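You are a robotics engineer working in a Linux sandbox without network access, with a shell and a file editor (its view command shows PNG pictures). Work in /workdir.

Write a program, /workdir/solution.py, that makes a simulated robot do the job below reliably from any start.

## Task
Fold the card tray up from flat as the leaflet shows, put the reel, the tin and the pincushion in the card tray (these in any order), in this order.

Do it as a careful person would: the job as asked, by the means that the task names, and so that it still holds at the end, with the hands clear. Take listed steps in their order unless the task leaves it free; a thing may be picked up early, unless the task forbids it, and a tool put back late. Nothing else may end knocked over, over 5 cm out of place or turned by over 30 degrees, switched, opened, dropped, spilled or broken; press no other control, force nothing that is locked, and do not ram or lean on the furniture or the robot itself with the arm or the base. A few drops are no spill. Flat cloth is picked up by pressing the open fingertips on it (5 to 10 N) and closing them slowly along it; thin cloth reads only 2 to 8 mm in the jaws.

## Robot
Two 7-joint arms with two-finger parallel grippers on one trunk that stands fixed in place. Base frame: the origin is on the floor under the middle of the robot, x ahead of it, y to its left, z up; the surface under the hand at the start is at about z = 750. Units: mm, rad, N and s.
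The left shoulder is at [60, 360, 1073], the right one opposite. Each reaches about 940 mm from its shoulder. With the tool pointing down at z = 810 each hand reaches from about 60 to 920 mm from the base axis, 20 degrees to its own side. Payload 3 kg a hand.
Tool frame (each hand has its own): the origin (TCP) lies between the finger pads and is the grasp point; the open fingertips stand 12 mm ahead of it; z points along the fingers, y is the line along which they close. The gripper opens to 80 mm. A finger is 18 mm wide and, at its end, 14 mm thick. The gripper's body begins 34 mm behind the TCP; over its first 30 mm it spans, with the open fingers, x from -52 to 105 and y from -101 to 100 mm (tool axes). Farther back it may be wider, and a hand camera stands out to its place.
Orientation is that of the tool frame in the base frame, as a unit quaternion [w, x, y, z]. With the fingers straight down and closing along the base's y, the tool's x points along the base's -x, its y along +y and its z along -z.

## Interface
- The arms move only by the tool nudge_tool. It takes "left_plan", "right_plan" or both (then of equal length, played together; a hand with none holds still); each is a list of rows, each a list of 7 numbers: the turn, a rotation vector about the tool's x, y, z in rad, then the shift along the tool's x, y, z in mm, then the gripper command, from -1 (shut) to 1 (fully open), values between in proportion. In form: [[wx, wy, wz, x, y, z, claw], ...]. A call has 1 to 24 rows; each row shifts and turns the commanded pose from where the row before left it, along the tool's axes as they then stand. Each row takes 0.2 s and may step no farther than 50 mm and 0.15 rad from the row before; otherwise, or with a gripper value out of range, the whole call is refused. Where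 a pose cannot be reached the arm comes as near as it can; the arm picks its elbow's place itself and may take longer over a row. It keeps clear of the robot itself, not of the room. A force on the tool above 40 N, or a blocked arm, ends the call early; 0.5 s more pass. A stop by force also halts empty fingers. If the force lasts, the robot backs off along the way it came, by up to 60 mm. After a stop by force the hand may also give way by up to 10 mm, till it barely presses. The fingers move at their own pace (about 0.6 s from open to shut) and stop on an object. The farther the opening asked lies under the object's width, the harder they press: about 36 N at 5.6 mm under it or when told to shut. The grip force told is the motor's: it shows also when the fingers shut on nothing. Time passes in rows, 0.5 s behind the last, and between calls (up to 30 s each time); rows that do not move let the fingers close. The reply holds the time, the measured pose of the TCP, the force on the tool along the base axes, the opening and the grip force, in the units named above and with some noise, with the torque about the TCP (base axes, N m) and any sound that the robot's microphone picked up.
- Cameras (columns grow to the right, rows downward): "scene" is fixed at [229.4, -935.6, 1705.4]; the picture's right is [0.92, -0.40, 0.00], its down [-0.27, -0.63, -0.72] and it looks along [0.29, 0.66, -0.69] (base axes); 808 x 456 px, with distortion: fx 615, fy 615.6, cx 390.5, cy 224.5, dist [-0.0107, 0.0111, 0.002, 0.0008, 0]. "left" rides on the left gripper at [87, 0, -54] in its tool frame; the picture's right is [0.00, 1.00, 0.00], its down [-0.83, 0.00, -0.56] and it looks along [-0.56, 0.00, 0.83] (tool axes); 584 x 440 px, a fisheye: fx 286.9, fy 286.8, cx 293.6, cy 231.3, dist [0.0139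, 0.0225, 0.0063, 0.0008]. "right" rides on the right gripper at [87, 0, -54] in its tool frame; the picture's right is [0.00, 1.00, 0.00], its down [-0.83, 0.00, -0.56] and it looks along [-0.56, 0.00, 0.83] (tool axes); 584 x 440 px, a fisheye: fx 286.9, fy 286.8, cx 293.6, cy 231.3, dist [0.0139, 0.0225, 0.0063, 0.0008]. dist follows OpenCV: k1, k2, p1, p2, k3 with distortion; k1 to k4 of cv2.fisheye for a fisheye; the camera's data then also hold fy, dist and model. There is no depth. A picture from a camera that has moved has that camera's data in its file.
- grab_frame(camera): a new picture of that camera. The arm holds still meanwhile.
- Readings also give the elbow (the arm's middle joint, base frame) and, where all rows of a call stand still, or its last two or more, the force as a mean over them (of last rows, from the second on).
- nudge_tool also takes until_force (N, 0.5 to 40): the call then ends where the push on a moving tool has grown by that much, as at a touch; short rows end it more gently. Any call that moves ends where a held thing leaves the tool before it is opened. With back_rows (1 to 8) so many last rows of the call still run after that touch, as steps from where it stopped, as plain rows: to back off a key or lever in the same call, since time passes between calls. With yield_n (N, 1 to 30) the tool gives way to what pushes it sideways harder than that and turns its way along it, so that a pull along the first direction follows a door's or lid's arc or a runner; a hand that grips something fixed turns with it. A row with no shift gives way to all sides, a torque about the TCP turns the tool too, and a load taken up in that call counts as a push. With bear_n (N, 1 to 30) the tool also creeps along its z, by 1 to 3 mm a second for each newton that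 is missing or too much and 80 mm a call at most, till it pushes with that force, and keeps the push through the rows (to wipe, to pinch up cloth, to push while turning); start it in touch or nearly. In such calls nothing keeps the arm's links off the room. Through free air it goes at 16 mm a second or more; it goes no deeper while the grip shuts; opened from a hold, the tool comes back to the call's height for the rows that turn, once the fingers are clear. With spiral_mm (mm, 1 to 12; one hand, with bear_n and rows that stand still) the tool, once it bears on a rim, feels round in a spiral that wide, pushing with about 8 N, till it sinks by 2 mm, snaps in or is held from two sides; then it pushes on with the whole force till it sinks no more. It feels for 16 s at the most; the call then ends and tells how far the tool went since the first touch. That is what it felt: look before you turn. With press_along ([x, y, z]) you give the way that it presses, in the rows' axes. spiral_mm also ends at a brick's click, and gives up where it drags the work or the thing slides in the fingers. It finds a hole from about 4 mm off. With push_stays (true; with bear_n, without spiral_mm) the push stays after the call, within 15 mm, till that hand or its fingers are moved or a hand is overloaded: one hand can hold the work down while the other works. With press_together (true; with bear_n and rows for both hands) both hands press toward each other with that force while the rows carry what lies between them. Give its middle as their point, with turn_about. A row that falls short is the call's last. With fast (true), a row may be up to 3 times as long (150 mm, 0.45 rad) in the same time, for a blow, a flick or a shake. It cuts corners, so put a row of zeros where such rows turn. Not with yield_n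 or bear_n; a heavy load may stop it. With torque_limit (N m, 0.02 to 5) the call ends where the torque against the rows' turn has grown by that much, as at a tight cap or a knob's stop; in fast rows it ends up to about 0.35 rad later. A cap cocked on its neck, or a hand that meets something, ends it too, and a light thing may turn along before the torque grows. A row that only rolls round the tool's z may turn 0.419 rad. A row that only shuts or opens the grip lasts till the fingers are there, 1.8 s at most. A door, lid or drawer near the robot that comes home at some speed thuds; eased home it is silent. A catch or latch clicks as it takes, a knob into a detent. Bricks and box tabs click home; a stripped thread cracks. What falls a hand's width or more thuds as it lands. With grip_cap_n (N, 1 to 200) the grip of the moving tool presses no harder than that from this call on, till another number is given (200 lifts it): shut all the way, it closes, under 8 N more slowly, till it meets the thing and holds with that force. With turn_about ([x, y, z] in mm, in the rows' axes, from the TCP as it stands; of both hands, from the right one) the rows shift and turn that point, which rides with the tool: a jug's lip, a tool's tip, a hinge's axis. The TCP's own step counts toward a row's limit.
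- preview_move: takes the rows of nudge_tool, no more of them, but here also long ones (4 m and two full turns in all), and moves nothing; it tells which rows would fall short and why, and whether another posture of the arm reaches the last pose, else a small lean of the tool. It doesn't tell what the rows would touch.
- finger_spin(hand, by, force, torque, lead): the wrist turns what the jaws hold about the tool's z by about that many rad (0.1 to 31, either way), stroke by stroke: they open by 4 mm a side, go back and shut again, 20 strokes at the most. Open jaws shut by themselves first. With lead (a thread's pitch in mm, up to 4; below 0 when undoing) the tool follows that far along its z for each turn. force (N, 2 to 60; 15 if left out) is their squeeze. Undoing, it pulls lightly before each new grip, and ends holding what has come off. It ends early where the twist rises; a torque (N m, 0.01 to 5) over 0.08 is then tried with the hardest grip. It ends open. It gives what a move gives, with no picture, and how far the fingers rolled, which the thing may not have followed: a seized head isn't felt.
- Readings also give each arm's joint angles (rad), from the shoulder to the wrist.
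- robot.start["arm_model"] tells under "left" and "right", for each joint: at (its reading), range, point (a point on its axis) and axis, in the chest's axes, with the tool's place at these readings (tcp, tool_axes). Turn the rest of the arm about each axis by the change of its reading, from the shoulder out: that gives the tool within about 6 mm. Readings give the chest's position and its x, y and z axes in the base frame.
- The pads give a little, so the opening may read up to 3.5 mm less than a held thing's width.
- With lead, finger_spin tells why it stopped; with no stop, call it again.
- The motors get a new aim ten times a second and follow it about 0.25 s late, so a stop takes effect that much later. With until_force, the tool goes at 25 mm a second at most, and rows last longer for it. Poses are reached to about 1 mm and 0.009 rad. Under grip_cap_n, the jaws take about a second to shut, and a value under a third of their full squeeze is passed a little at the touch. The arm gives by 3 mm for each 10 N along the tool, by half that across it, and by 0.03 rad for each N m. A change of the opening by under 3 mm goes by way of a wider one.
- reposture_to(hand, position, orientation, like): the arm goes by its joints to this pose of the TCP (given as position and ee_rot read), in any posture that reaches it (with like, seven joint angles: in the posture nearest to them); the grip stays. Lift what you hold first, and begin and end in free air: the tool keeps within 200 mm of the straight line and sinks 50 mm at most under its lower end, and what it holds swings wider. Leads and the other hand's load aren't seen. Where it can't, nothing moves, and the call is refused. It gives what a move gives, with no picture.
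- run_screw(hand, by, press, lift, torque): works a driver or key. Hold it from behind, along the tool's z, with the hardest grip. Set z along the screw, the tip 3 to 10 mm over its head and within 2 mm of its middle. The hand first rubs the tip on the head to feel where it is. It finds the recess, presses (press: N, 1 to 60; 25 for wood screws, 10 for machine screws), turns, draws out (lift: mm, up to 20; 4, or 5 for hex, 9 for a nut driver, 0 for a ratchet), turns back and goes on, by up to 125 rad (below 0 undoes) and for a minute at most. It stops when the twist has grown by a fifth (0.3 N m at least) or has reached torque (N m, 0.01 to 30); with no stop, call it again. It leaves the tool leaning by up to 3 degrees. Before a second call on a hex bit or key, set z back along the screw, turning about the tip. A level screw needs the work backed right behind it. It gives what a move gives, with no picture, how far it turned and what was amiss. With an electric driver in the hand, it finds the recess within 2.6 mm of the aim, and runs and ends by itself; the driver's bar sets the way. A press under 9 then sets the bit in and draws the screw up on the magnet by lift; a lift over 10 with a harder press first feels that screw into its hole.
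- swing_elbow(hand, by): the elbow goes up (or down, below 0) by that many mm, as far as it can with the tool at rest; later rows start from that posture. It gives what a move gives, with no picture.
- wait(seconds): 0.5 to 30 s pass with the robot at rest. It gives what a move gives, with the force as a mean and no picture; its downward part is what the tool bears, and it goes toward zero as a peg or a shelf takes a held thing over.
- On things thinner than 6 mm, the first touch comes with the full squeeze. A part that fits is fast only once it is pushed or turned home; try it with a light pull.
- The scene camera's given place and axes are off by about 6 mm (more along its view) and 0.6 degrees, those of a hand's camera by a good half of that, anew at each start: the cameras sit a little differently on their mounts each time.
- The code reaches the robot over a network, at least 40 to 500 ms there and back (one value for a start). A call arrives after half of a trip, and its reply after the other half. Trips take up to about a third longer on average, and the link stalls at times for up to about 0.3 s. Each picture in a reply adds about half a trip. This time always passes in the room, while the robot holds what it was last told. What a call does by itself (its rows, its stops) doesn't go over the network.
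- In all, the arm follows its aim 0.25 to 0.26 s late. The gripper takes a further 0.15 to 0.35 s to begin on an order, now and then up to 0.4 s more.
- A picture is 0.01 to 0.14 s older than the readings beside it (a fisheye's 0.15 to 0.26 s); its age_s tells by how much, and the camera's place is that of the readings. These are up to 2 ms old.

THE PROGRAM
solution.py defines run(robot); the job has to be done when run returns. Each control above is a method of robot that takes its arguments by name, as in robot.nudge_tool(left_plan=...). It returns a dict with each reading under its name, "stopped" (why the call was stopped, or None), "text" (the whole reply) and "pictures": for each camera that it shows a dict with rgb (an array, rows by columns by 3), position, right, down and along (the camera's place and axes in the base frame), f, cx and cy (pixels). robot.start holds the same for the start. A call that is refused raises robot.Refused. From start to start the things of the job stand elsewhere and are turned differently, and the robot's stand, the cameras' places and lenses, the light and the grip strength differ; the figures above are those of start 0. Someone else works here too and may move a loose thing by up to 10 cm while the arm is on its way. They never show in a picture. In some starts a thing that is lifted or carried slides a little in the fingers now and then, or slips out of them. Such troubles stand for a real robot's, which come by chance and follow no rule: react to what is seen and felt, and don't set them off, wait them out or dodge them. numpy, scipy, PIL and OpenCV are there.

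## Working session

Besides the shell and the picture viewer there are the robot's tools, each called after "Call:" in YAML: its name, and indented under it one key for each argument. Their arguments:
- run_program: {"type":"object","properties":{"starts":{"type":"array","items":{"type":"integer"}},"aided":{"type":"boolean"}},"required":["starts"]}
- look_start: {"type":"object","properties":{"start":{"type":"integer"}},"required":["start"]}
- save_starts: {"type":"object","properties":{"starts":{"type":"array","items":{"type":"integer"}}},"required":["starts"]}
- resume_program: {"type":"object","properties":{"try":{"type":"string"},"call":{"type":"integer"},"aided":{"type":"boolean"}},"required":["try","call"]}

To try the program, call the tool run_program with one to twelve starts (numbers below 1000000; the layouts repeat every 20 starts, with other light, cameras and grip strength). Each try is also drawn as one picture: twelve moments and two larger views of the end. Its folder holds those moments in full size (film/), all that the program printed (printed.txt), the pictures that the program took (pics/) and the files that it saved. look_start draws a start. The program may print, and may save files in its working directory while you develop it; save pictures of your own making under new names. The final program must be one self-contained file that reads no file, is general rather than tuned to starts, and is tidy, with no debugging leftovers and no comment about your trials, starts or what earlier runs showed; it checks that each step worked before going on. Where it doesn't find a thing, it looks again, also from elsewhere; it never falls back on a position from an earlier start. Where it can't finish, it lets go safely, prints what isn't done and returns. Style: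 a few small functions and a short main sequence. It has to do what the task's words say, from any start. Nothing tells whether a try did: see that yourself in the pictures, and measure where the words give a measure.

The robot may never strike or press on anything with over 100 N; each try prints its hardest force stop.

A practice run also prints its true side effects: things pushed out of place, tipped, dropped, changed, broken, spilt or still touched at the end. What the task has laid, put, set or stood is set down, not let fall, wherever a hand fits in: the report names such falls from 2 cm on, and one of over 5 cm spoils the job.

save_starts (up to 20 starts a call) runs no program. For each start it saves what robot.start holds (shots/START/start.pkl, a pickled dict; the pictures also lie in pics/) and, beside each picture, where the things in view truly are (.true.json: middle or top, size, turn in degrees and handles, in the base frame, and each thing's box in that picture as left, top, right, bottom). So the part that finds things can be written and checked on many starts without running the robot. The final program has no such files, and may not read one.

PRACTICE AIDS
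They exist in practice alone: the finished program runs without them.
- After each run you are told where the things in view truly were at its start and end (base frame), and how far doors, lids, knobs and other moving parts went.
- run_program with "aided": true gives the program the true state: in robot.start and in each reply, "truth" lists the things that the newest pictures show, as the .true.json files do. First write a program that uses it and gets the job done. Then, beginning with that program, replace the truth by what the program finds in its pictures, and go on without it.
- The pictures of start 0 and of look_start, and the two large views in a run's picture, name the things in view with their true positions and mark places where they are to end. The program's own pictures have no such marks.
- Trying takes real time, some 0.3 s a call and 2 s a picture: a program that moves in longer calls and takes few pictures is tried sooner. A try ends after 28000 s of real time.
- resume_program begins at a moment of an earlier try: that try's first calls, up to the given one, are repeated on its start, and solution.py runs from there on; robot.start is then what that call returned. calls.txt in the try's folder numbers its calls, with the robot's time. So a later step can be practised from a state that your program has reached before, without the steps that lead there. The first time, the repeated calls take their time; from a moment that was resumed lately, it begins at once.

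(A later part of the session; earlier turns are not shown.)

```bash
cd /workdir && cat src/c_fold.py
```

```text
# ---------------------------------------------------------------- folding

def touch_table(arms, hand):
    """Feel for the table with the fingertips and stay just clear of it."""
    depth = arms.aim[hand][0][2] - (TABLE + TIP - 2.5)
    if arms.go(hand, arms.shifted(hand, -UP * depth), step=1, until_force=2):
        expect(arms.position(hand)[2] < TABLE + TIP + 2.2, "the fingers have come down on the card")
    else:  # the fingers are beyond the table's edge
        arms.go(hand, arms.shifted(hand, UP * (TABLE + TIP + 0.3 - arms.position(hand)[2])))


def span(arms, way):
    return abs((arms.position("left") - arms.position("right")) @ way)


def clamp(arms, pusher, way, force, width):
    """Push the card against the other hand, then raise the force between the two by stages."""
    for stage in np.linspace(0, force, int(np.ceil(force / 9)) + 1)[1:]:
        for _ in range(3):
            if stage < 10:
                along = [float(x) for x in way @ arms.aim[pusher][1]]
                arms.go(pusher, *STAY * 5, resume=2, bear_n=float(stage), press_along=along)
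            else:
                arms.both(lambda h: STAY * 5, resume=2, bear_n=float(stage), press_together=True)
            if -arms.force(pusher) @ way > 0.6 * stage:
                break
        expect(abs(span(arms, way) - width) < 8, "the card is not between the hands")


def slide_blank(scene, spot):
    """Take the blank between the two hands by the ends of its near ears and slide it to the spot."""
    arms, tray = scene.arms, clear_space(scene, spot)

    def beside_ear(frame, hand, u, z):
        return frame.at(SIDE[hand] * u, 90, z), frame.across(hand, -2), 0

    arms.travel({h: beside_ear(tray, h, 190, 140) for h in HANDS})
    arms.both(lambda h: [beside_ear(tray, h, 183, 65)])
    arms.lower({h: [beside_ear(tray, h, 183, 18)] for h in HANDS})
    for hand in HANDS:
        touch_table(arms, hand)
    clamp(arms, tray.near, -SIDE[tray.near] * tray.u, 8, 350)
    arms.both(lambda h: STAY * 2 + [arms.shifted(h, 6 * UP)] + STAY * 2, step=1.5, bear_n=9, press_together=True)
    arms.both(lambda h: STAY * 5, bear_n=15, press_together=True)
    tray = Frame(tray.at(np.mean([tray.local(arms.position(h))[0] for h in HANDS]), 0, 0), tray.yaw)
    grips = {h: tray.local(arms.aim[h][0]) for h in HANDS}
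    scene.tray = spot
    arms.both(lambda h: [(f.at(*grips[h]), f.across(h, -2), None) for f in tray.route(spot)] + STAY * 2,
              step=12, bear_n=15, press_together=True)
    arms.both(lambda h: [beside_ear(spot, h, 188, 20), beside_ear(spot, h, 192, 140)], step=20, resume=1)
    tray = scene.locate_tray()
    expect(apart(tray.centre, spot.centre) < 15 and abs(tray.yaw - spot.yaw) < 5, "the blank has not come along")


def at_wall(tray, hand, v, z, lean, u=0):
    """The pose that has the open fingertips' inner edge at v and z, outside the hand's long wall."""
    axes = tray.along(hand, lean)
    return tray.at(SIDE[hand] * u, tray.wall[hand] * v, z) - axes @ (-9, 0, TIP), axes, 80


def come_to_walls(arms, tray, v):
    arms.travel({h: at_wall(tray, h, 135, 125, 0, 90) for h in HANDS})
    arms.both(lambda h: [at_wall(tray, h, v[h], 70, 0)])


def crease_walls(scene, stages, least):
    """Squeeze the blank between its long edges and lift these, so that the long walls start to fold.

    Each stage is a force and the height that the edges are lifted to with it.
    """
    def inward(z):
        return WALL - np.sqrt(WALL ** 2 - z ** 2)

    arms, tray = scene.arms, clear_space(scene)
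    flat, height = min(map(scene.wall_angle, HANDS)) < 3 or scene.flat, 0
    come_to_walls(arms, tray, dict.fromkeys(HANDS, 132))
    arms.lower({h: [at_wall(tray, h, 131, 5 if flat else 3.5, -3 if flat else 0)] + STAY for h in HANDS})
    for hand in HANDS if flat else ():
        touch_table(arms, hand)
    clamp(arms, tray.far, tray.v, stages[0][0], 266)
    scene.flat = False
    for force, top in stages:
        arms.both(lambda h: [arms.shifted(h, UP * (z - height) - tray.wall[h] * tray.v * (inward(z) - inward(height)))
                             for z in range(height + 2, top + 1, 2)] + STAY, bear_n=force, press_together=True)
        height = top
    expect(abs(arms.force(tray.near) @ tray.v) > 5, "the long edges have slipped off the fingers")
    arms.both(lambda h: [arms.shifted(h, tray.wall[h] * tray.v * (8 + inward(height)) - UP * 0.55 * height),
                         at_wall(tray, h, 142, 20, 0)], step=8, resume=1)
    scene.locate_tray()
    expect(min(map(scene.wall_angle, HANDS)) >= least, "a long wall has sprung back flat")


def bend_wall(scene, hand):
    """Push the hand's long wall up and far past upright, so that it stays standing.

    The fingers follow the wall's arc, since its edge does not slide on them. The other hand waits
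    low at the other side of the tray and keeps it in place.
    """
    def on_wall(angle, clear=0):
        lean, below = np.interp(angle, (72, 120), (0, 25)), np.interp(angle, (50, 75, 135), (10, 13, 20))
        slope, bite = max(angle, 90 - lean), np.interp(angle - rest, (0, 25), (3.5, 0))
        v = EDGE + WALL * cos(angle) + CARD / 2 * sin(angle) - below * cos(slope)
        z = CARD / 2 * (1 - cos(angle)) + WALL * sin(angle) - below * sin(slope)
        return at_wall(tray, hand, v - bite + clear, max(z, 3), lean)

    arms, tray, other = scene.arms, clear_space(scene), OTHER[hand]
    rest, other_rest = min(scene.wall_angle(hand), 60), scene.wall_angle(other)
    edge_v = EDGE + WALL * cos(other_rest)
    stop = [(110, 24, 10), (82, 23, 20), (74, 22, 20), (66, 21, 20), (66, 15, 20)] if other_rest > 55 else \
           [(133, 4, 0), (edge_v + 6, 4, 0), (edge_v + 2, 4, 0), (edge_v - 2, 4, 0), (edge_v - 2, 4, 0)]
    stop = [at_wall(tray, other, *place) for place in stop]
    come_to_walls(arms, tray, {hand: 133, other: 110 if other_rest > 55 else 133})
    arms.lower({hand: [on_wall(rest, 15)], other: stop[:1]})
    arms.move({hand: [on_wall(rest, clear) for clear in (8, 4, 0)] + STAY, other: stop[1:4]}, step=10)
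    arms.move({hand: [on_wall(a) for a in np.linspace(rest, 75, 8)[1:]] + STAY * 2, other: stop[3:4] * 2 + stop[4:]}, step=5)
    for angles in ((85, 95, 105, 115, 125), (133,), (141,), (148,)):
        arms.move({hand: [on_wall(a) for a in angles] + STAY * 2, other: STAY}, step=5)
    arms.move({hand: [on_wall(a) for a in (125, 105, 85)] + [at_wall(tray, hand, 112, 35, 15)], other: stop[2::-1]},
              step=12, resume=1)
    arms.both(lambda h: [at_wall(tray, h, 135, 125, 0, 60)])
    scene.locate_tray()
    expect(scene.wall_angle(hand) > 65, "the long wall does not stand")


def pinch_wall(arms, tray, hand, ready):
    """Take the hand's long wall in its jaws; the other hand comes to the pose `ready`."""
    def astride(v, z):
        return tray.at(SIDE[hand] * 78, tray.wall[hand] * v, z), tray.across(hand), 60

    arms.travel({hand: astride(73, 130), OTHER[hand]: (within_reach(OTHER[hand], ready[0]), *ready[1:])})
    arms.go(hand, astride(73, 85))
    arms.lower({hand: [astride(72, 50), astride(67, 35)]})
    arms.go(hand, (None, None, 0))
    expect(1.5 < arms.width(hand) < 4.5, "the long wall is not in the jaws")


def hold_wall(arms, tray, hand, ready):
    pinch_wall(arms, tray, hand, ready)
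    arms.keep_down(hand, 14)


def pull_tray(scene, hand):
    """Where the open end is too near the robot or the table's edge, slide the tray towards the closed end."""
    def roomy(point):
        return apart(point, shoulder(OTHER[hand])) > 370 and scene.table.room("top", point) > 15

    arms, tray = scene.arms, clear_space(scene)
    pull = next((d for d in range(0, 80, 20) if roomy(tray.at(SIDE[hand] * (d - 250), 0, 0))), 80)
    if pull:
        pinch_wall(arms, tray, hand, arms.aim[OTHER[hand]])
        goal = scene.tray = Frame(tray.at(SIDE[hand] * pull, 0, 0), tray.yaw)
        arms.go(hand, arms.shifted(hand, goal.centre - tray.centre), step=10)
        arms.let_go()
        expect(apart(scene.locate_tray().centre, goal.centre) < 15, "the tray has not come along")


def fold_ears(scene, hand):
    """Sweep the two ears at the hand's end inwards, well past square, with the shut fingers."""
    def finger(u, v, z):
        axes = tray.across(hand, 10)
        return tray.at(SIDE[hand] * u, v, z) - TIP * axes[:, 2], axes, 0

    def on_ear(wall, hinge, angle, z=30):
        clear = FINGER * abs(cos(angle)) + 9 * sin(angle) + 1.5
        return finger(EAR + 42 * cos(angle) + clear * sin(angle),
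                      wall * (hinge - 42 * sin(angle) + clear * cos(angle)), z)

    arms, tray = scene.arms, clear_space(scene)
    hold_wall(arms, tray, OTHER[hand], finger(160, 0, 125))
    for wall, hinge, outside in ((-tray.wall[hand], EDGE, 95), (tray.wall[hand], 72, 108)):
        arms.go(hand, finger(147, wall * outside, 80))
        arms.lower({hand: [finger(147, wall * outside, 30)]})
        arms.go(hand, *[on_ear(wall, hinge, a) for a in (*range(0, 160, 15), 162)], *STAY * 2, step=7, resume=1)
        arms.go(hand, *[on_ear(wall, hinge, a) for a in (130, 110, 90, 70, 55)], on_ear(wall, hinge, 55, 80),
                step=12, resume=1)
    arms.let_go()
    scene.locate_tray()
    expect(scene.ears_folded(hand), "an ear has not stayed folded")


def at_end(tray, hand, u, z, lean, opening):
    """The pose that has the middle between the fingertips at u and z; the top leans outward."""
    axes = turn(np.cross(UP, SIDE[hand] * tray.u), lean) @ tray.along(hand)
    return tray.at(SIDE[hand] * u, 0, z) - TIP * axes[:, 2], axes, opening


def at_flap(tray, hand, u, z):
    """The pose that has the shut fingertips' inner edge at u and z."""
    return at_end(tray, hand, u + FINGER, z, 0, 0)


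def around_flap(tray, hand, outer, inner):
    """The pose that has the pad of the outer fingertip at one (u, z) and that of the inner at another."""
    gap = np.subtract(outer, inner)
    return at_end(tray, hand, *np.add(outer, inner) / 2, -bearing(gap), np.hypot(*gap))


def on_inner_wall(angle, length):
    """(u, z) on the inner wall, this far from the fold, when it has come this far from upright."""
    return 104 - length * sin(angle) + CARD / 2 * cos(angle), 65 + length * cos(angle) + CARD / 2 * sin(angle)


def start_flap(arms, tray, hand):
    """Press on the flap's edge and swing it up, so that afterwards the fingers can get under it."""
    def outward(angle):
        return SIDE[hand] * tray.u * cos(angle) + UP * sin(angle)

    def press(path, force, angle):
        along = [float(x) for x in -outward(angle) @ arms.aim[hand][1]]
        arms.go(hand, *path, resume=2, bear_n=force, press_along=along)
        return arms.force(hand) @ outward(angle - 45) > 1.5

    arms.go(hand, at_flap(tray, hand, 237, 55))
    arms.lower({hand: [at_flap(tray, hand, 237, 5)] + STAY})
    touch_table(arms, hand)
    if press([arms.shifted(hand, UP * 0.5)] + STAY * 6, 6, 0) or press(STAY * 4, 6, 0):  # else it is up already
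        for start, end in ((0, 20), (20, 40), (40, 60)):
            arc = [arms.shifted(hand, 63 * (outward(a) - outward(start))) for a in np.linspace(start, end, 8)[1:]]
            press(arc + STAY, 9, (start + end) / 2)
        arms.go(hand, at_flap(tray, hand, 222, 38), at_flap(tray, hand, 242, 22), step=8)


def raise_flap(arms, tray, hand):
    """Sweep the flap up against the ears, bend it over, and get its fold between the fingers."""
    def sweep(*places, step=8):
        arms.go(hand, *[at_flap(tray, hand, *place) for place in places], *STAY * 4, step=step, resume=1)

    def straddle(*places):
        arms.go(hand, *[around_flap(tray, hand, *place) for place in places], *STAY * 2, step=7, resume=2)

    angles = np.arange(2, 76, 8)
    radii = np.interp(angles, (2, 12, 45, 75), (121, 111, 95, 92))
    sweep((240, 4), *zip(END + radii * cos(angles), radii * sin(angles)), (108, 87), (75, 82))
    if arms.feels(hand) > 1.2:
        straddle(((150, 82), (88, 82)), ((140, 50), (85, 79)))
    else:  # a flap that is bent over already takes a lower sweep
        sweep((75, 125), (200, 125), (200, 69), step=30)
        sweep((92, 69))
        straddle(((170, 70), (105, 70)), ((158, 40), (104, 69)), ((136, 45), (97, 68)), ((123, 50), (84, 72)))
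    straddle(((118, 50), on_inner_wall(70, 36)), ((111, 49), on_inner_wall(82, 35)))


def draw_walls_in(arms, tray, hand):
    """Press on the two ears at the hand's end and draw them together, so that both long walls stand upright.

    The ears are also drawn past square: one that stuck out would block the flap at this end.
    """
    def over_ears(z):
        return tray.at(SIDE[hand] * 109, 0, z + TIP), tray.across(hand), 80

    arms.holder = None
    arms.release([hand])
    arms.rise([hand], 90)
    arms.go(hand, over_ears(78), over_ears(68), *STAY)
    arms.go(hand, *STAY * 6, resume=1, bear_n=7)
    expect(arms.feels(hand) > 2 and arms.position(hand)[2] > TABLE + TIP + 55, "the ears are not felt")
    for opening in (70, 60, 48):
        arms.go(hand, arms.shifted(hand, -1.2 * UP - 3.5 * SIDE[hand] * tray.u, opening), *STAY * 2, resume=1)
        arms.keep_down(hand, 10)


def tuck_flap(arms, tray, hand):
    """Pinch the inner wall down into the tray and press on the fold with the palm till the tabs click."""
    def pinch(force):
        arms.go(hand, (None, None, arms.width(hand) + 4), *STAY, resume=2)
        arms.go(hand, (None, None, 0), *STAY * 4, resume=2, grip_cap_n=force)

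    arms.heard = ""
    for z, angle in ((44, 100), (38, 125), (34, 150)):
        arms.go(hand, around_flap(tray, hand, (110, z), on_inner_wall(angle, 33)), *STAY * 2, step=5, resume=3)
    arms.go(hand, at_end(tray, hand, 98, 19, 0, 26), *STAY * 2, step=4, resume=3)
    arms.go(hand, at_end(tray, hand, 104.5, 19, 0, 0), *STAY * 4, step=2, resume=3)
    expect(arms.width(hand) > 6, "the flap is not between the fingers")
    for _ in range(10):
        if arms.width(hand) < 13:  # else the tabs are still dragging over the floor
            pinch(6)               # lightly, so that the inner wall can slide down
            for force in (15, 30, 2, 30, 2):
                arms.go(hand, *STAY * 5, resume=2, bear_n=force)
                if force == 2 and arms.heard.count("click") >= 2:
                    return
        pinch(200)
    raise Trouble("the tabs have not clicked")


def close_end(scene, hand):
    """Roll the flap at the hand's end over the ears and lock it in the floor."""
    arms, tray = scene.arms, clear_space(scene)
    hold_wall(arms, tray, OTHER[hand], at_flap(tray, hand, 237, 125))
    start_flap(arms, tray, hand)
    raise_flap(arms, tray, hand)
    if not scene.closed:
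        draw_walls_in(arms, tray, OTHER[hand])
    tuck_flap(arms, tray, hand)
    scene.closed.append(hand)
    arms.let_go()
```

```bash
cd /workdir && cat src/d_things.py; cat src/z_dbg.py; cat dev/b.sh dev/l.sh dev/w.sh dev/sum.sh
```

```text
# ---------------------------------------------------------------- making room

# Boxes about the tray's middle that the card and the hands sweep: half length, half width, underside.
SLIDING = ((233, 69, 0), (195, 127, 0), (215, 195, 44), (292, 120, 44))
FOLDING = ((272, 75, 0), (175, 135, 0), (62, 200, 0), (355, 35, 44), (275, 110, 44), (105, 175, 44), (30, 250, 44))
# (u, v) of the farthest points that the card and the hands reach, and of those that need the table.
REACHES = np.array([(235, 65), (170, 112), (160, 145), (325, 5), (90, 147), (15, 222)])
FOOTING = np.array([(47, 155), (255, 0), (110, 70)])


def in_the_way(name, point, route, margin):
    """Would the thing, at this point, hinder sliding the blank along the route or folding it at the end?"""
    radius, height = THINGS[name][:2]
    for frame, boxes in [(f, SLIDING) for f in route if len(route) > 1] + [(route[-1], FOLDING)]:
        u, v, _ = abs(frame.local(point))
        if any(np.hypot(max(0, u - a), max(0, v - b)) < radius + margin and height > z for a, b, z in boxes):
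            return True
    return False


def choose_spot(scene):
    """Where to fold: clear of all else, and so placed and turned that each arm has a long wall of its own."""
    def lack(kind, frame, points):
        u, v = np.vstack([points * signs for signs in itertools.product((1, -1), repeat=2)]).T
        return max(0, 14 - scene.table.room(kind, frame.at(u, v, 0)).min())

    def cost(spot):
        route = scene.tray.route(spot)
        crowded = sum(in_the_way(name, point, route[::3] + [spot], 20) for name, point in scene.things.items())
        return (8 * lack("leaflet", spot, REACHES) + 3 * lack("top", spot, FOOTING) + 60 * crowded
                + ((spot.centre[0] - 540) / 12) ** 2 + 0.5 * abs(spot.yaw - scene.tray.yaw))

    return min((Frame((x, y), yaw) for x in range(420, 665, 5) for y, yaw in ((45, 55), (-45, 125))), key=cost)


def choose_parking(scene, name, hand, route):
    """The nearest free place on the table for a thing that is in the way."""
    points = grid((300, 800), (-700, 700), 15.0).reshape(-1, 3)
    points = points[(scene.table.room("top", points) > 55) & (scene.table.room("leaflet", points) > 120)]
    points = points[SIDE[hand] * (points[:, 1] - scene.things[name][1]) > -60]
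    for point in sorted(points, key=lambda p: apart(p, scene.things[name])):
        if (NEAREST + 30 < apart(point, shoulder(hand)) < 720 and not in_the_way(name, point, route, 45)
                and all(apart(point, p) > 95 for other, p in scene.things.items() if other != name)):
            return point
    raise Trouble(f"there is no room for the {name}")


def clear_space(scene, spot=None):
    """Find the tray, and set aside whatever stands in the way of the work on it."""
    while True:
        tray = scene.locate_tray()
        route = tray.route(spot) if spot else [tray]
        blocking = [name for name, point in scene.things.items() if in_the_way(name, point, route, 20 if spot else 0)
                    and not any(SIDE[hand] * tray.local(point)[0] > END + 25 for hand in scene.closed)]
        if not blocking:
            return tray
        for name in sorted(blocking, key=lambda n: -apart(scene.things[n], tray.centre)):
            attempt(set_aside, scene, name, route)


# ---------------------------------------------------------------- the things

def hand_for(scene, name):
    if name not in scene.things:
        scene.search(name)
    return "left" if scene.things[name][1] > 0 else "right"


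def gap(scene, name, point):
    """The room between a point and the nearest of the other things or the tray's walls."""
    gaps = [apart(point, p) - THINGS[n][0] for n, p in scene.things.items() if n != name]
    return min(gaps + [abs(scene.tray.outside(point)) - 4 if scene.closed else 99])


def lean_for(hand, point):
    """The lean of the tool that it takes to reach a very far or a very near point."""
    lean = np.interp(apart(point, shoulder(hand)), (220, 330, 770, 870), (-26, 0, 0, 24))
    return lean if abs(lean) > 4 else 0


def grasp_heading(scene, name, hand, point):
    """A heading that keeps the fingers off the thing's neighbours, and the hand off the leaflet."""
    def merit(heading):
        x, y, _ = facing(heading).T
        fingers = [point + (THINGS[name][0] + k) * way * y for k in (15, 28) for way in (1, -1)]
        body = [point + 100 * y, point - 100 * y, point + 105 * x, point - 50 * x]
        room = min(20, *(gap(scene, name, f) - 11 for f in fingers), scene.table.room("leaflet", body).min() - 20)
        return room - abs(heading - usual) / 30

    usual, choices = heading_of(hand, SIDE[hand] * scene.tray.u), 180 - SIDE[hand] * np.arange(-60, 151, 10)
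    if lean_for(hand, point):
        usual = heading_of(hand, shoulder(hand) - point)
        choices = usual + np.arange(-20, 21, 10)
    return max(choices, key=merit)


def locate_thing(scene, name):
    """Find the thing from close by. Returns the hand for it, its place and the heading to grasp it with."""
    for _ in range(4):
        hand = hand_for(scene, name)
        guess = scene.things[name]
        scene.look(hand, guess, grasp_heading(scene, name, hand, guess))
        if not scene.shows(name):
            scene.search(name)
        elif apart(scene.things[name], guess) < 40:
            return hand, scene.things[name], grasp_heading(scene, name, hand, scene.things[name])
    raise Trouble(f"the {name} is not found from close by")


def holds(arms, hand, name):
    return abs(arms.width(hand) - 2 * THINGS[name][0] + 2) < 9 and arms.reply[hand + "_finger_force"] > 5


def pick_up(scene, name, hand, point, heading):
    """Grasp the thing from above and lift it a little."""
    arms, (radius, _, grasp, _) = scene.arms, THINGS[name]
    arms.travel({hand: (point + UP * 125, facing(heading, lean_for(hand, point)), min(80, 2 * radius + 30))})
    scene.grab(hand)
    expect(scene.shows(name) and apart(scene.things[name], point) < 9, f"the {name} has moved")
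    arms.go(hand, (point + UP * 75, None, None))
    arms.lower({hand: [(point + UP * grasp, None, None)] + STAY}, slack=6)
    arms.go(hand, (None, None, 0))
    expect(holds(arms, hand, name), f"the {name} is not in the jaws")
    scene.load = (name, hand, point)
    arms.go(hand, arms.shifted(hand, 14 * UP), *STAY * 2, step=8)
    expect(holds(arms, hand, name), f"the {name} has slipped out")


def carry(scene, name, hand, goal, heading):
    """Take the held thing to above the goal: low while the way is free, then over what is in it."""
    def pose(share, height):
        return (start + share * (goal - start) + UP * (THINGS[name][2] + height),
                turn(UP, share * (heading - heading_of(hand, axes[:, 0]))) @ axes, None)

    def free(share):
        point = pose(share, 0)[0]
        return gap(scene, name, point) > 55 and scene.tray.outside(point) > 0 and scene.table.room("top", point) > 20

    arms, (start, axes, _) = scene.arms, scene.arms.aim[hand]
    start = np.array([*start[:2], TABLE])
    low = [0, *itertools.takewhile(free, np.linspace(0, 1, 41))][-1]
    height = 14 if low == 1 else 78
    arms.go(hand, pose(low / 2, 14), pose(low, 14), pose(low, height), pose((low + 1) / 2, height), pose(1, height),
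            *STAY, step=25)
    expect(holds(arms, hand, name), f"the {name} has slipped out")
    scene.things[name] = goal


def set_down(scene, name, hand):
    """Lower the held thing till it stands, and open."""
    arms, grasp = scene.arms, THINGS[name][2]
    arms.go(hand, arms.shifted(hand, -UP * (arms.aim[hand][0][2] - TABLE - grasp + 6)), step=3, until_force=3)
    expect(arms.position(hand)[2] < TABLE + grasp + 22, f"the {name} has come down on something")
    scene.load = None
    arms.go(hand, (None, None, min(80, arms.width(hand) + 14)), *STAY)
    arms.rise([hand])


def set_aside(scene, name, route):
    hand, point, heading = locate_thing(scene, name)
    goal = choose_parking(scene, name, hand, route)
    pick_up(scene, name, hand, point, heading)
    carry(scene, name, hand, goal, heading if lean_for(hand, point) else grasp_heading(scene, name, hand, goal))
    set_down(scene, name, hand)
    locate_thing(scene, name)


def choose_place(scene, name):
    """The thing's own place in the tray or, if another thing is there, the nearest with room."""
    def merit(point):
        return min(8, gap(scene, name, point) - radius) - apart(point, scene.tray.at(u, 0, 0)) / 30

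    radius, _, _, u = THINGS[name]
    return max((scene.tray.at(a, b, 0) for a in range(-66, 67, 2) for b in (-10, 0, 10)), key=merit)


def packed(scene):
    return [n for n in scene.seen if len(scene.closed) == 2 and scene.tray.outside(scene.things[n]) < -10]


def put_in(scene, name):
    tray = scene.locate_tray(hand_for(scene, name))
    hand, point, heading = locate_thing(scene, name)
    if lean_for(hand, point):
        set_aside(scene, name, [tray])
        hand, point, heading = locate_thing(scene, name)
    pick_up(scene, name, hand, point, heading)
    carry(scene, name, hand, choose_place(scene, name), heading_of(hand, SIDE[hand] * tray.u))
    set_down(scene, name, hand)
    scene.locate_tray(hand)
    expect(name in packed(scene), f"the {name} is not in the tray")


# ---------------------------------------------------------------- the job

def let_go_safely(scene):
    """Set a thing down that is still held, from high up back where it came from; then open and rise."""
    arms, load, scene.load = scene.arms, scene.load, None
    if load:
        name, hand, origin = load
        with contextlib.suppress(Trouble):
            arms.go(hand, *STAY * 3)
            if holds(arms, hand, name) and arms.position(hand)[2] > TABLE + THINGS[name][2] + 20:
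                arms.rise([hand], THINGS[name][2] + 78)
                arms.go(hand, (origin + UP * (THINGS[name][2] + 78), None, None), step=25)
            scene.things[name] = np.array([*arms.position(hand)[:2], TABLE])
            if holds(arms, hand, name):
                set_down(scene, name, hand)
    with contextlib.suppress(Trouble):
        arms.let_go()


def attempt(step, scene, *details):
    """Do a step; where it goes wrong, let go and begin it again."""
    for left in reversed(range(6)):
        try:
            return step(scene, *details)
        except Trouble as trouble:
            print(f"{step.__name__}: {trouble}")
            let_go_safely(scene)
            if not left:
                raise


def get_bearings(scene):
    scene.survey()
    scene.tray = scene.table.find_blank()
    for hand in HANDS:
        scene.calibrate(hand)


def fold_tray(scene):
    spot = choose_spot(scene)
    attempt(slide_blank, scene, spot)
    attempt(crease_walls, scene, [(27, 24)], 0)
    attempt(crease_walls, scene, [(26, 16), (18, 32)], 13)
    for step in (bend_wall, fold_ears):
        for hand in (spot.near, spot.far):
            attempt(step, scene, hand)
    attempt(close_end, scene, spot.near)
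    attempt(pull_tray, scene, spot.near)
    attempt(close_end, scene, spot.far)


def fill_tray(scene):
    """Put in each thing that is not seen in the tray; one that fails does not hold up the others."""
    for name in 2 * list(THINGS):
        if name not in packed(scene):
            with contextlib.suppress(Trouble):
                attempt(put_in, scene, name)


def run(robot):
    scene = Scene(Arms(robot))
    with contextlib.suppress(Trouble):
        attempt(get_bearings, scene)
        fold_tray(scene)
        fill_tray(scene)
    undone = [f"the {name} is not in the tray" for name in THINGS if name not in packed(scene)]
    if len(scene.closed) < 2:
        undone.insert(0, "the tray is not folded")
    print("Not done: " + "; ".join(undone) if undone else "The tray is folded and the three things are in it.")

# ================= debug layer
import json as _json, time as _time
np.set_printoptions(precision=1,suppress=True,linewidth=170)
VERBOSE=False; _T={}; _log=open('log.txt','w'); _shots=[]; _jl=open('joints.txt','w')
def _p(*a): print(*a,file=_log,flush=True)
def _take(rep):
    t=rep.get('truth')
    if t:
        if isinstance(t,dict): t=t.get('things',t)
        for x in _T.values(): x['old']=True
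        for x in t: _T[x['name']]=x
def _angles():
    return ' '.join(''.join(w[0] for w in n[10:].split()).upper()+'=%d'%t['now']+('?' if t.get('old') else '') for n,t in sorted(_T.items()) if 'now' in t and abs(t['now'])>0.9)
class _Robot:
    def __init__(s,r): s.r=r; s.start=r.start; s.Refused=r.Refused; s.n=0; _take(r.start); s.scene=None
    def nudge_tool(s,**k):
        import sys
        f=sys._getframe(1); names=[]
        while f:
            if f.f_code.co_name not in ('send','move','go','both','attempt','<lambda>','<dictcomp>','<listcomp>','run','_run0','w'): names.append(f.f_code.co_name)
            f=f.f_back
        rep=s.r.nudge_tool(**k); s.n+=1; F=s.scene.tray or Frame((0,0),0)
        ex=[l[:200] for l in rep['text'].split('\n') if not l.startswith(('stops so far','left_','right_','clock','chest','left joints allow','right joints allow')) and 'as much as was asked' not in l]
        _p(s.n,'<'.join(names[:2]),{a:(round(b,1) if isinstance(b,float) else b) for a,b in k.items() if 'plan' not in a and a!='press_along'} or '',' | '.join(f"{h[0]}{'*' if h+'_plan' in k else ''} p{F.local(np.array(rep[h+'_position']))} F{np.array(rep[h+'_contact_force'])@F.axes} w{rep[h+'_grip_width']} g{rep[h+'_finger_force']:.0f}" for h in HANDS),ex or '')
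        print(s.n,names[0],*rep['left_joint angles'],*rep['right_joint angles'],*rep['left_elbow'],*rep['right_elbow'],file=_jl,flush=True)
        return rep
    def reposture_to(s,**k):
        h=k['hand']; old=s.scene.arms.reply
        try: rep=s.r.reposture_to(**k)
        except s.Refused as e: _p('   REPOSTURE refused',k,e); raise
        s.n+=1; _p(s.n,'reposture',h,np.round(old[h+'_joint angles'],2).tolist(),'->',np.round(rep[h+'_joint angles'],2).tolist(),'err',np.array(rep[h+'_position'])-k['position'],'dt %.1f'%(rep['clock']-old['clock']),rep['stopped'] or '',rep['text'] if VERBOSE else ''); return rep
    def grab_frame(s,camera):
        rep=s.r.grab_frame(camera=camera); s.n+=1; _take(rep); sc=s.scene
        d=rep['pictures'][camera]; cv2.imwrite(f'shot_{s.n:03d}.png',np.asarray(d['rgb'])[...,::-1])
        _json.dump({'cam':{k:(np.asarray(v).tolist()) for k,v in d.items() if k!='rgb'},'hand':camera,'truth':_T,'closed':sc.closed,'shift':(sc.arms.axes(camera)@sc.error[camera]).tolist() if camera in HANDS else 0,'guess':[*sc.tray.centre[:2],sc.tray.yaw] if sc.tray else None},open(f'shot_{s.n:03d}.json','w'))
        _p(s.n,'LOOK',camera,_angles()); return rep
_S0=Scene.__init__
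def _init(s,arms): _S0(s,arms); arms.robot.scene=s
Scene.__init__=_init
_fit0=fit_marks; CHEAT=False
def fit_marks(picture,guess,marks,reach):
    F,fit=_fit0(picture,guess,marks,reach); t=_T.get('card tray')
    e=f" err {(F.centre-t['centre'])@F.axes[:,:2]} {(F.yaw-t['yaw']+90)%180-90:.1f}" if t else ''
    _p('   FIT',reach,F.centre[:2],round(F.yaw,1),round(fit,2),e)
    return F,fit
_ef0=Scene.ears_folded
def _ef(s,hand):
    _p('   EARS',[[round(float(max(contrast(s.picture,s.tray,ear_marks(h,wall,*a))[0] for a in itertools.product(range(65,90,5),range(70,110,4)))),2) for wall in (1,-1)] for h in (hand,OTHER[hand])]); return _ef0(s,hand)
Scene.ears_folded=_ef
_wa0=Scene.wall_angle
def _wa(s,hand):
    a=_wa0(s,hand); _p('   WALL',hand,a,round(float(contrast(s.picture,s.tray,wall_marks(s.tray.wall[hand],a))[0]),2)); return a
Scene.wall_angle=_wa
_sh0=Scene.shows
def _sh(s,name):
    r=_sh0(s,name); t=_T.get(name); _p('   SHOWS',name,r,s.things[name][:2],'err',(s.things[name]-t['centre'])[:2] if t and not t.get('old') else None, 'tilt %s'%t.get('tilt') if t and t.get('tilt') else ''); return r
Scene.shows=_sh
_att0=attempt
def attempt(step,scene,*d):
    _p('=====',step.__name__,[x for x in d if isinstance(x,(str,bool))],'t',scene.arms.reply['clock'],{n:p[:2] for n,p in scene.things.items()},*[f'{x.centre[:2]} {x.yaw}' for x in d if isinstance(x,Frame)])
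    return _att0(step,scene,*d)
_e0=Trouble.__init__
def _einit(s,*a): _e0(s,*a); _p('   TROUBLE',*a)
Trouble.__init__=_einit
_run0=run
def run(robot): _run0(_Robot(robot))
#!/bin/bash
# b.sh [dbg [extra]] : build solution.py
cd /workdir/src; cat a_base.py b_see.py c_fold.py d_things.py > ../solution.py
if [ "$1" = dbg ]; then cat z_dbg.py >> ../solution.py; [ -n "$2" ] && echo -e "$2" >> ../solution.py; fi
python3 -c "compile(open('/workdir/solution.py').read(),'s','exec')"
#!/bin/bash
# l.sh [dir] : compact log of the newest (or given) run
d=${1:-$(ls -d /workdir/runs/* | tail -1)}
grep -v SHOWS $d/log.txt | sed -E "s/<module><_run_code//; s/<<module>//; s/<close_end//; s/'//g; s/ +/ /g; s/\[ /[/g; s/ LBE=[0-9]+ LFE=[0-9]+//" | cut -c1-${W:-190}
#!/bin/bash
# w.sh [dir]: only the moving hand
W=300 /workdir/dev/l.sh $1 | grep -vE "travel|grab<|rise<|release<|pinch_wall|reposture" | sed -E 's/ \| [lr] p\[[^]]*\] F\[[^]]*\] w[0-9.]+ g[0-9]+//; s/ [lr] p[^|]*\|//' | cut -c1-${W:-150}
#!/bin/bash
# sum.sh RUN : short account of each start
for d in /workdir/runs/$1_start*; do echo "## $d"; grep -E "=====|TROUBLE|out of reach|stopped in|refused|thud|EARS" $d/log.txt | sed -E 's/\{.reel.*\}//; s/ l\*? p\[.*g[0-9]+ \[/ [/; s/the force on the tool passed its limit at/F>/; s/\(the readings are.*//' | awk '/=====/{s=$2 $3; next} /EARS/{split($0,a,/[][, ]+/); if(a[3]<0.55||a[4]<0.55) print "  ",s,$0; next} {print "  ",s,$0}' | cut -c1-200; echo "   set_aside: $(grep -c '===== set_aside' $d/log.txt); $(grep LOOK $d/log.txt | tail -1 | cut -d' ' -f4-)"; tail -1 $d/printed.txt; done
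```

```bash
cd /workdir && cat src/b_see.py
```

```text
# ---------------------------------------------------------------- pictures

# Weights on brightness, redness and blueness that tell the card from the wood, and light from shade.
CARD_TONE, LIGHT_TONE = np.array([0, 10, 6]), np.array([1.5, 0, 0])


class Picture:
    """A hand camera's picture as brightness, redness and blueness, each against the table's wood."""

    def __init__(self, data, shift=0.0, wood=None):
        self.data, self.position = data, np.array(data["position"]) + shift
        self.axes = np.column_stack([data["right"], data["down"], data["along"]])
        rgb = np.asarray(data["rgb"], np.float32)
        red, green, blue = np.log(cv2.GaussianBlur(rgb, (0, 0), 0.8) + 4).transpose(2, 0, 1)
        self.tone = np.dstack([green, red - green, blue - green])[:int(0.7 * len(rgb))]  # fingers cut off
        yellowish = self.tone[self.tone[..., 2] < -0.15]
        expect(len(yellowish) > 1000, "the table is not in view")
        self.wood = np.median(yellowish, 0)
        if wood is not None:
            self.wood[1:] = wood[1:]
        self.tone = self.tone - self.wood

    def at(self, points):
        """The tones at a two-dimensional array of points; not a number where they are out of view."""
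        x, y, z = np.moveaxis((points - self.position) @ self.axes, -1, 0)
        off = np.hypot(x, y) + 1e-9
        angle = np.arctan2(off, z)
        scale = angle * np.polyval([*self.data["dist"][::-1], 1], angle ** 2) / off
        column = np.where(angle < 1.05, self.data["cx"] + self.data["f"] * x * scale, -9)
        row = self.data["cy"] + self.data["fy"] * y * scale
        return cv2.remap(self.tone, column.astype(np.float32), row.astype(np.float32), cv2.INTER_LINEAR,
                         borderValue=(np.nan,) * 3)


def grid(x_range, y_range, step, height=0.0):
    x, y = np.meshgrid(np.arange(*x_range, step), np.arange(*y_range, step), indexing="ij")
    return np.dstack([x, y, np.full(x.shape, TABLE + height)])


def ramp(value, zero, one):
    return np.nan_to_num(np.clip((value - zero) / (one - zero), 0, 1)).astype(np.float32)


def disc_mean(image, inner, outer):
    span = np.arange(-int(outer), int(outer) + 1)
    radius = np.hypot(*np.meshgrid(span, span))
    kernel = ((radius >= inner) & (radius <= outer)).astype(np.float32)
    return cv2.filter2D(image, -1, kernel / kernel.sum())


def largest(mask):
    parts, count = ndimage.label(ndimage.binary_opening(mask))
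    return parts == (1 + np.argmax(np.bincount(parts.ravel())[1:]) if count else -1)


def hull(mask):
    filled = np.zeros(mask.shape, np.uint8)
    if mask.any():
        cv2.fillConvexPoly(filled, cv2.convexHull(cv2.findNonZero(mask.astype(np.uint8))), 1)
    return filled > 0


def spot_thing(picture, name, points, step):
    """For each point of a level grid, how well the top of the named thing fits there (up to 1)."""
    radius, height = (21, 28) if name == "pincushion" else THINGS[name][:2]
    bright, red, blue = np.moveaxis(picture.at(points + UP * height), -1, 0)
    if name == "reel":
        colour = ramp(blue, 0.15, 0.25) * ramp(bright, -0.1, 0.15) * ramp(abs(red + 0.1), 0.25, 0.15)
    elif name == "tin":
        colour = ramp(red, -0.2, -0.4)
    else:
        colour = ramp(red, 0.25, 0.45) * ramp(blue, 0.05, 0.2)
    around = np.where(np.isnan(red), 0.5, colour).astype(np.float32)
    return disc_mean(colour, 0, radius / step) - 1.5 * disc_mean(around, (radius + 1) / step, (radius + 9) / step)


class Table:
    """A map of the table's top, with the leaflet that stands on it."""
    STEP = 4.0

    def __init__(self, pictures):
        self.points = grid((200, 1100), (-800, 800), self.STEP)
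        views = [p.at(self.points)[..., 2] for p in pictures]
        self.blue = np.fmin.reduce(views)
        self.top = ndimage.binary_fill_holes(largest(self.blue < 0.21))
        behind = self.points[..., 0] - np.percentile(self.points[self.top][:, 0], 1)
        within = (behind > 200) & (behind < 640) & ndimage.binary_erosion(self.top.sum(0) > 50, iterations=8)
        covered = [hull(largest(within & (blue > 0.21))) | np.isnan(blue) for blue in views]
        leaflet = np.all(covered, 0) & ~np.isnan(self.blue) | (behind > 640)
        self.top &= ~leaflet
        self.maps = {"top": self.depth(self.top), "leaflet": -self.depth(leaflet)}

    def depth(self, region):
        return self.STEP * (ndimage.distance_transform_edt(region) - ndimage.distance_transform_edt(~region))

    def room(self, kind, points):
        """How far the points lie inside the "top", or outside the "leaflet"."""
        cells = (np.atleast_2d(points)[:, :2] - self.points[0, 0, :2]) / self.STEP
        return ndimage.map_coordinates(self.maps[kind], cells.T, order=1, mode="nearest")

    def find_blank(self):
        """Where the flat blank fits best: the card is a little bluer than the wood around it."""
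        quarter = np.array([(231, 0), (231, 62), (166, 67), (166, 108), (141, 121), (105, 125), (0, 125)])
        outline = np.vstack([quarter, quarter[::-1] * (-1, 1), -quarter, quarter[::-1] * (1, -1)])
        card = np.where(self.top & (self.blue < 0.21), np.clip(self.blue, -0.03, 0.13), 0).astype(np.float32)
        fits = []
        for yaw in range(0, 180, 2):
            corners = outline @ turn(UP, yaw)[:2, :2].T / self.STEP + 66
            shape = cv2.fillPoly(np.zeros((133, 133), np.uint8), [corners[:, ::-1].round().astype(np.int32)], 1)
            inner = shape - cv2.erode(shape, np.ones((13, 13), np.uint8))
            outer = cv2.dilate(shape, np.ones((13, 13), np.uint8)) - shape
            kernel = (shape / shape.sum() + inner / inner.sum() - 2.0 * outer / outer.sum()).astype(np.float32)
            fit = cv2.filter2D(card, -1, kernel, borderType=cv2.BORDER_CONSTANT)
            fits.append((fit.max(), yaw, fit.argmax()))
        fit, yaw, cell = max(fits)
        expect(fit > 0.06, "the blank is not in view")
        return Frame(self.points.reshape(-1, 3)[cell], yaw)


def edge(start, end, inward, tone):
    """Marks along an edge: each a point inside, a point outside, and the tone that the inside has more of."""
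    points = np.linspace(start, end, 8)
    return np.stack([points + inward, points - inward, np.tile(tone, (8, 1))], 1)


def tray_marks(closed, flat):
    """The edges that show on the tray when the ends of the hands in `closed` are closed."""
    edges = []
    for hand, w in itertools.product(HANDS, (1, -1)):
        s = SIDE[hand]
        u, v = np.array([2.0 * s, 0, 0]), np.array([0, 2.0 * w, 0])
        if hand in closed:
            edges += [edge((s * 107.3, w * 4, 63), (s * 107.3, w * 55, 63), -u, CARD_TONE),
                      edge((s * 100.7, w * 4, 63), (s * 100.7, w * 55, 63), u, LIGHT_TONE),
                      edge((s * 5, w * 70.5, 60), (s * 85, w * 70.5, 60), -v, CARD_TONE)]
        else:
            edges += [edge((s * (102.5 + 2 * k), w * 24, CARD), (s * (102.5 + 2 * k), w * 46, CARD), k * u, LIGHT_TONE)
                      for k in (1, -1)]
            edges += [edge((s * 178, w * 63, CARD), (s * 224, w * 61, CARD), -v, CARD_TONE),
                      edge((s * 229, w * 2, CARD), (s * 229, w * 56, CARD), -u, CARD_TONE)]
        if flat:
            edges += [edge((s * 5, w * 125, CARD), (s * 100, w * 125, CARD), -v, CARD_TONE)]
    return np.vstack(edges)


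def wall_marks(wall, angle):
    """The outline of a long wall whose ears are not folded yet."""
    upward, along = np.array([0, wall * cos(angle), sin(angle)]), np.array([1.0, 0, 0])
    hinge = np.array([0, wall * EDGE, CARD])
    edges = [edge(*(hinge + s * 167.5 * along + r * upward for r in (10, 38)), -2.5 * s * along, CARD_TONE)
             for s in (1, -1)]
    return np.vstack(edges + [edge(*(hinge + WALL * upward + u * along for u in (100, -100)), -2.5 * upward, CARD_TONE)])


def ear_marks(hand, wall, wall_angle, ear_angle):
    """The top edge of an ear: seen from over the tray, the ear is darker than the flap behind it."""
    upward = np.array([0, wall * cos(wall_angle), sin(wall_angle)])
    inward = np.array([0, -wall * sin(wall_angle), cos(wall_angle)])
    onward = np.array([SIDE[hand] * cos(ear_angle), 0, 0]) + sin(ear_angle) * inward
    hinge = np.array([SIDE[hand] * EAR, wall * EDGE, CARD])
    return edge(hinge + 57 * upward + 12 * onward, hinge + 50 * upward + 46 * onward, -9 * upward, -LIGHT_TONE)


def contrast(picture, frame, marks, shifts=np.zeros((1, 3))):
    """For each shift of the frame, how well the marks lie on edges in the picture (0 to 1)."""
    points = frame.centre + marks[:, :2].reshape(-1, 3) @ frame.axes.T
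    tones = picture.at(points + shifts[:, None])
    return ramp(((tones[:, ::2] - tones[:, 1::2]) * marks[:, 2]).sum(-1), 0, 1).mean(1)


def fit_marks(picture, guess, marks, reach):
    """The frame within reach of the guess in which the marks fit best, and how well they do.

    The fit also tells the camera's height, which is put right in the picture.
    """
    shifts = grid((-reach, reach + 1), (-reach, reach + 1), 3.0, -TABLE).reshape(-1, 3)
    yaws = guess.yaw + np.arange(-6 - reach // 8, 7 + reach // 8, 1.5)
    fits = np.array([contrast(picture, Frame(guess.centre, yaw), marks, shifts) for yaw in yaws])
    yaw, shift = np.unravel_index(fits.argmax(), fits.shape)
    start = np.array([*shifts[shift], yaws[yaw]])
    best = minimize(lambda x: -contrast(picture, Frame(guess.centre, x[3]), marks, x[None, :3])[0], start,
                    method="Nelder-Mead",
                    options={"initial_simplex": start + np.vstack([np.diag([2, 2, 3, 1]), -np.ones(4)]), "xatol": 0.05})
    if -best.fun > 0.3:
        picture.position = picture.position - best.x[2] * UP
    return Frame(guess.centre + best.x[:3], best.x[3]), -best.fun


class Scene:
    """What the robot knows of the table, the tray and the things, and how it finds out."""

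    def __init__(self, arms):
        self.arms, self.wood = arms, {}
        self.error = {h: np.zeros(3) for h in HANDS}  # of each camera's place, in tool axes
        self.table = self.tray = self.picture = None
        self.things, self.seen = {}, []     # where each thing was last seen; those seen with the tray
        self.flat, self.closed = True, []   # the hands whose ends of the tray are closed
        self.load = None                    # the thing that is being carried, its hand, and where it stood

    def grab(self, hand):
        self.arms.go(hand, *STAY)
        data = self.arms.robot.grab_frame(camera=hand)["pictures"][hand]
        self.picture = Picture(data, self.arms.axes(hand) @ self.error[hand], self.wood.get(hand))
        self.wood.setdefault(hand, self.picture.wood)
        return self.picture

    def survey(self, x=450, y=260):
        """Look over the whole table from high up; map it and note the things that show."""
        self.arms.travel({h: (np.array([x, SIDE[h] * y, TABLE + 440]), facing(180), 80) for h in HANDS})
        pictures = [self.grab(h) for h in HANDS]
        self.table = self.table or Table(pictures)
        points = grid((200, 1100), (-800, 800), 2.0)
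        on_table = self.table.room("top", points.reshape(-1, 3)).reshape(points.shape[:2]) > -10
        for name in THINGS:
            fit = np.max([spot_thing(p, name, points, 2.0) for p in pictures], 0) * on_table
            self.things.pop(name, None)
            if fit.max() > 0.55:
                self.things[name] = points.reshape(-1, 3)[fit.argmax()]

    def look(self, hand, point, heading):
        """A close picture, with the hand above the point; the other hand makes way."""
        point, other = within_reach(hand, point, 760), OTHER[hand]
        goals = {hand: (point + UP * VIEW, facing(heading), 80)}
        if SIDE[other] * (self.arms.aim[other][0][1] - point[1]) < 320:
            aside = np.array([np.clip(point[0], 420, 500), point[1] + SIDE[other] * 350, TABLE + 230])
            goals[other] = (aside, facing(180), None)
        self.arms.travel(goals)
        return self.grab(hand)

    def shows(self, name):
        """Does the newest picture show the thing near where it was? If so, its place is noted."""
        points = self.things[name] + grid((-140, 140), (-140, 140), 1.0, -TABLE)
        fit = spot_thing(self.picture, name, points, 1.0)
        if fit.max() > 0.55:
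            self.things[name] = points[fit > fit.max() - 0.02].mean(0)
        return fit.max() > 0.55

    def locate_tray(self, hand=None, twist=0):
        """Find the tray anew, and the things around it; where it has moved, look again from over it."""
        hand, marks = hand or self.tray.near, tray_marks(self.closed, self.flat)
        for aside in (0, 0, 60, -60, 0):
            guess = self.tray
            picture = self.look(hand, guess.centre + aside * guess.v, guess.yaw + 90 - SIDE[hand] * twist)
            tray, fit = fit_marks(picture, guess, marks, 15)
            if fit < 0.3:
                tray, fit = fit_marks(picture, guess, marks, 120)
            if fit > 0.2:
                self.tray = tray
            if fit > 0.3 and apart(tray.centre, guess.centre) < 25:
                self.seen = [name for name in self.things if self.shows(name)]
                return tray
        raise Trouble("the tray is not found")

    def calibrate(self, hand):
        """Two looks at the blank, a quarter turn apart, tell how far the hand's camera is off."""
        seen = [(self.locate_tray(hand, twist).centre[:2], self.arms.axes(hand)[:2, :2]) for twist in (90, 0)]
        error = np.linalg.solve(seen[0][1] - seen[1][1], seen[1][0] - seen[0][0])
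        expect(np.linalg.norm(error) < 15, "the blank has moved between two looks")
        self.error[hand][:2] += error

    def wall_angle(self, hand):
        """How far the hand's long wall has risen; one that stands is seen edge on, or not at all."""
        fit, angle = max((contrast(self.picture, self.tray, wall_marks(self.tray.wall[hand], a))[0], a)
                         for a in range(80))
        return angle if fit > 0.33 else 75

    def ears_folded(self, hand):
        return all(max(contrast(self.picture, self.tray, ear_marks(hand, wall, *angles))[0]
                       for angles in itertools.product(range(65, 90, 5), range(70, 110, 4))) > 0.37
                   for wall in (1, -1))

    def search(self, name):
        """Look for a lost thing from high up, from one place after another."""
        for stand in ((450, 260), (560, 400), (380, 180)):
            self.survey(*stand)
            if name in self.things:
                return
        raise Trouble(f"the {name} is not found")
```

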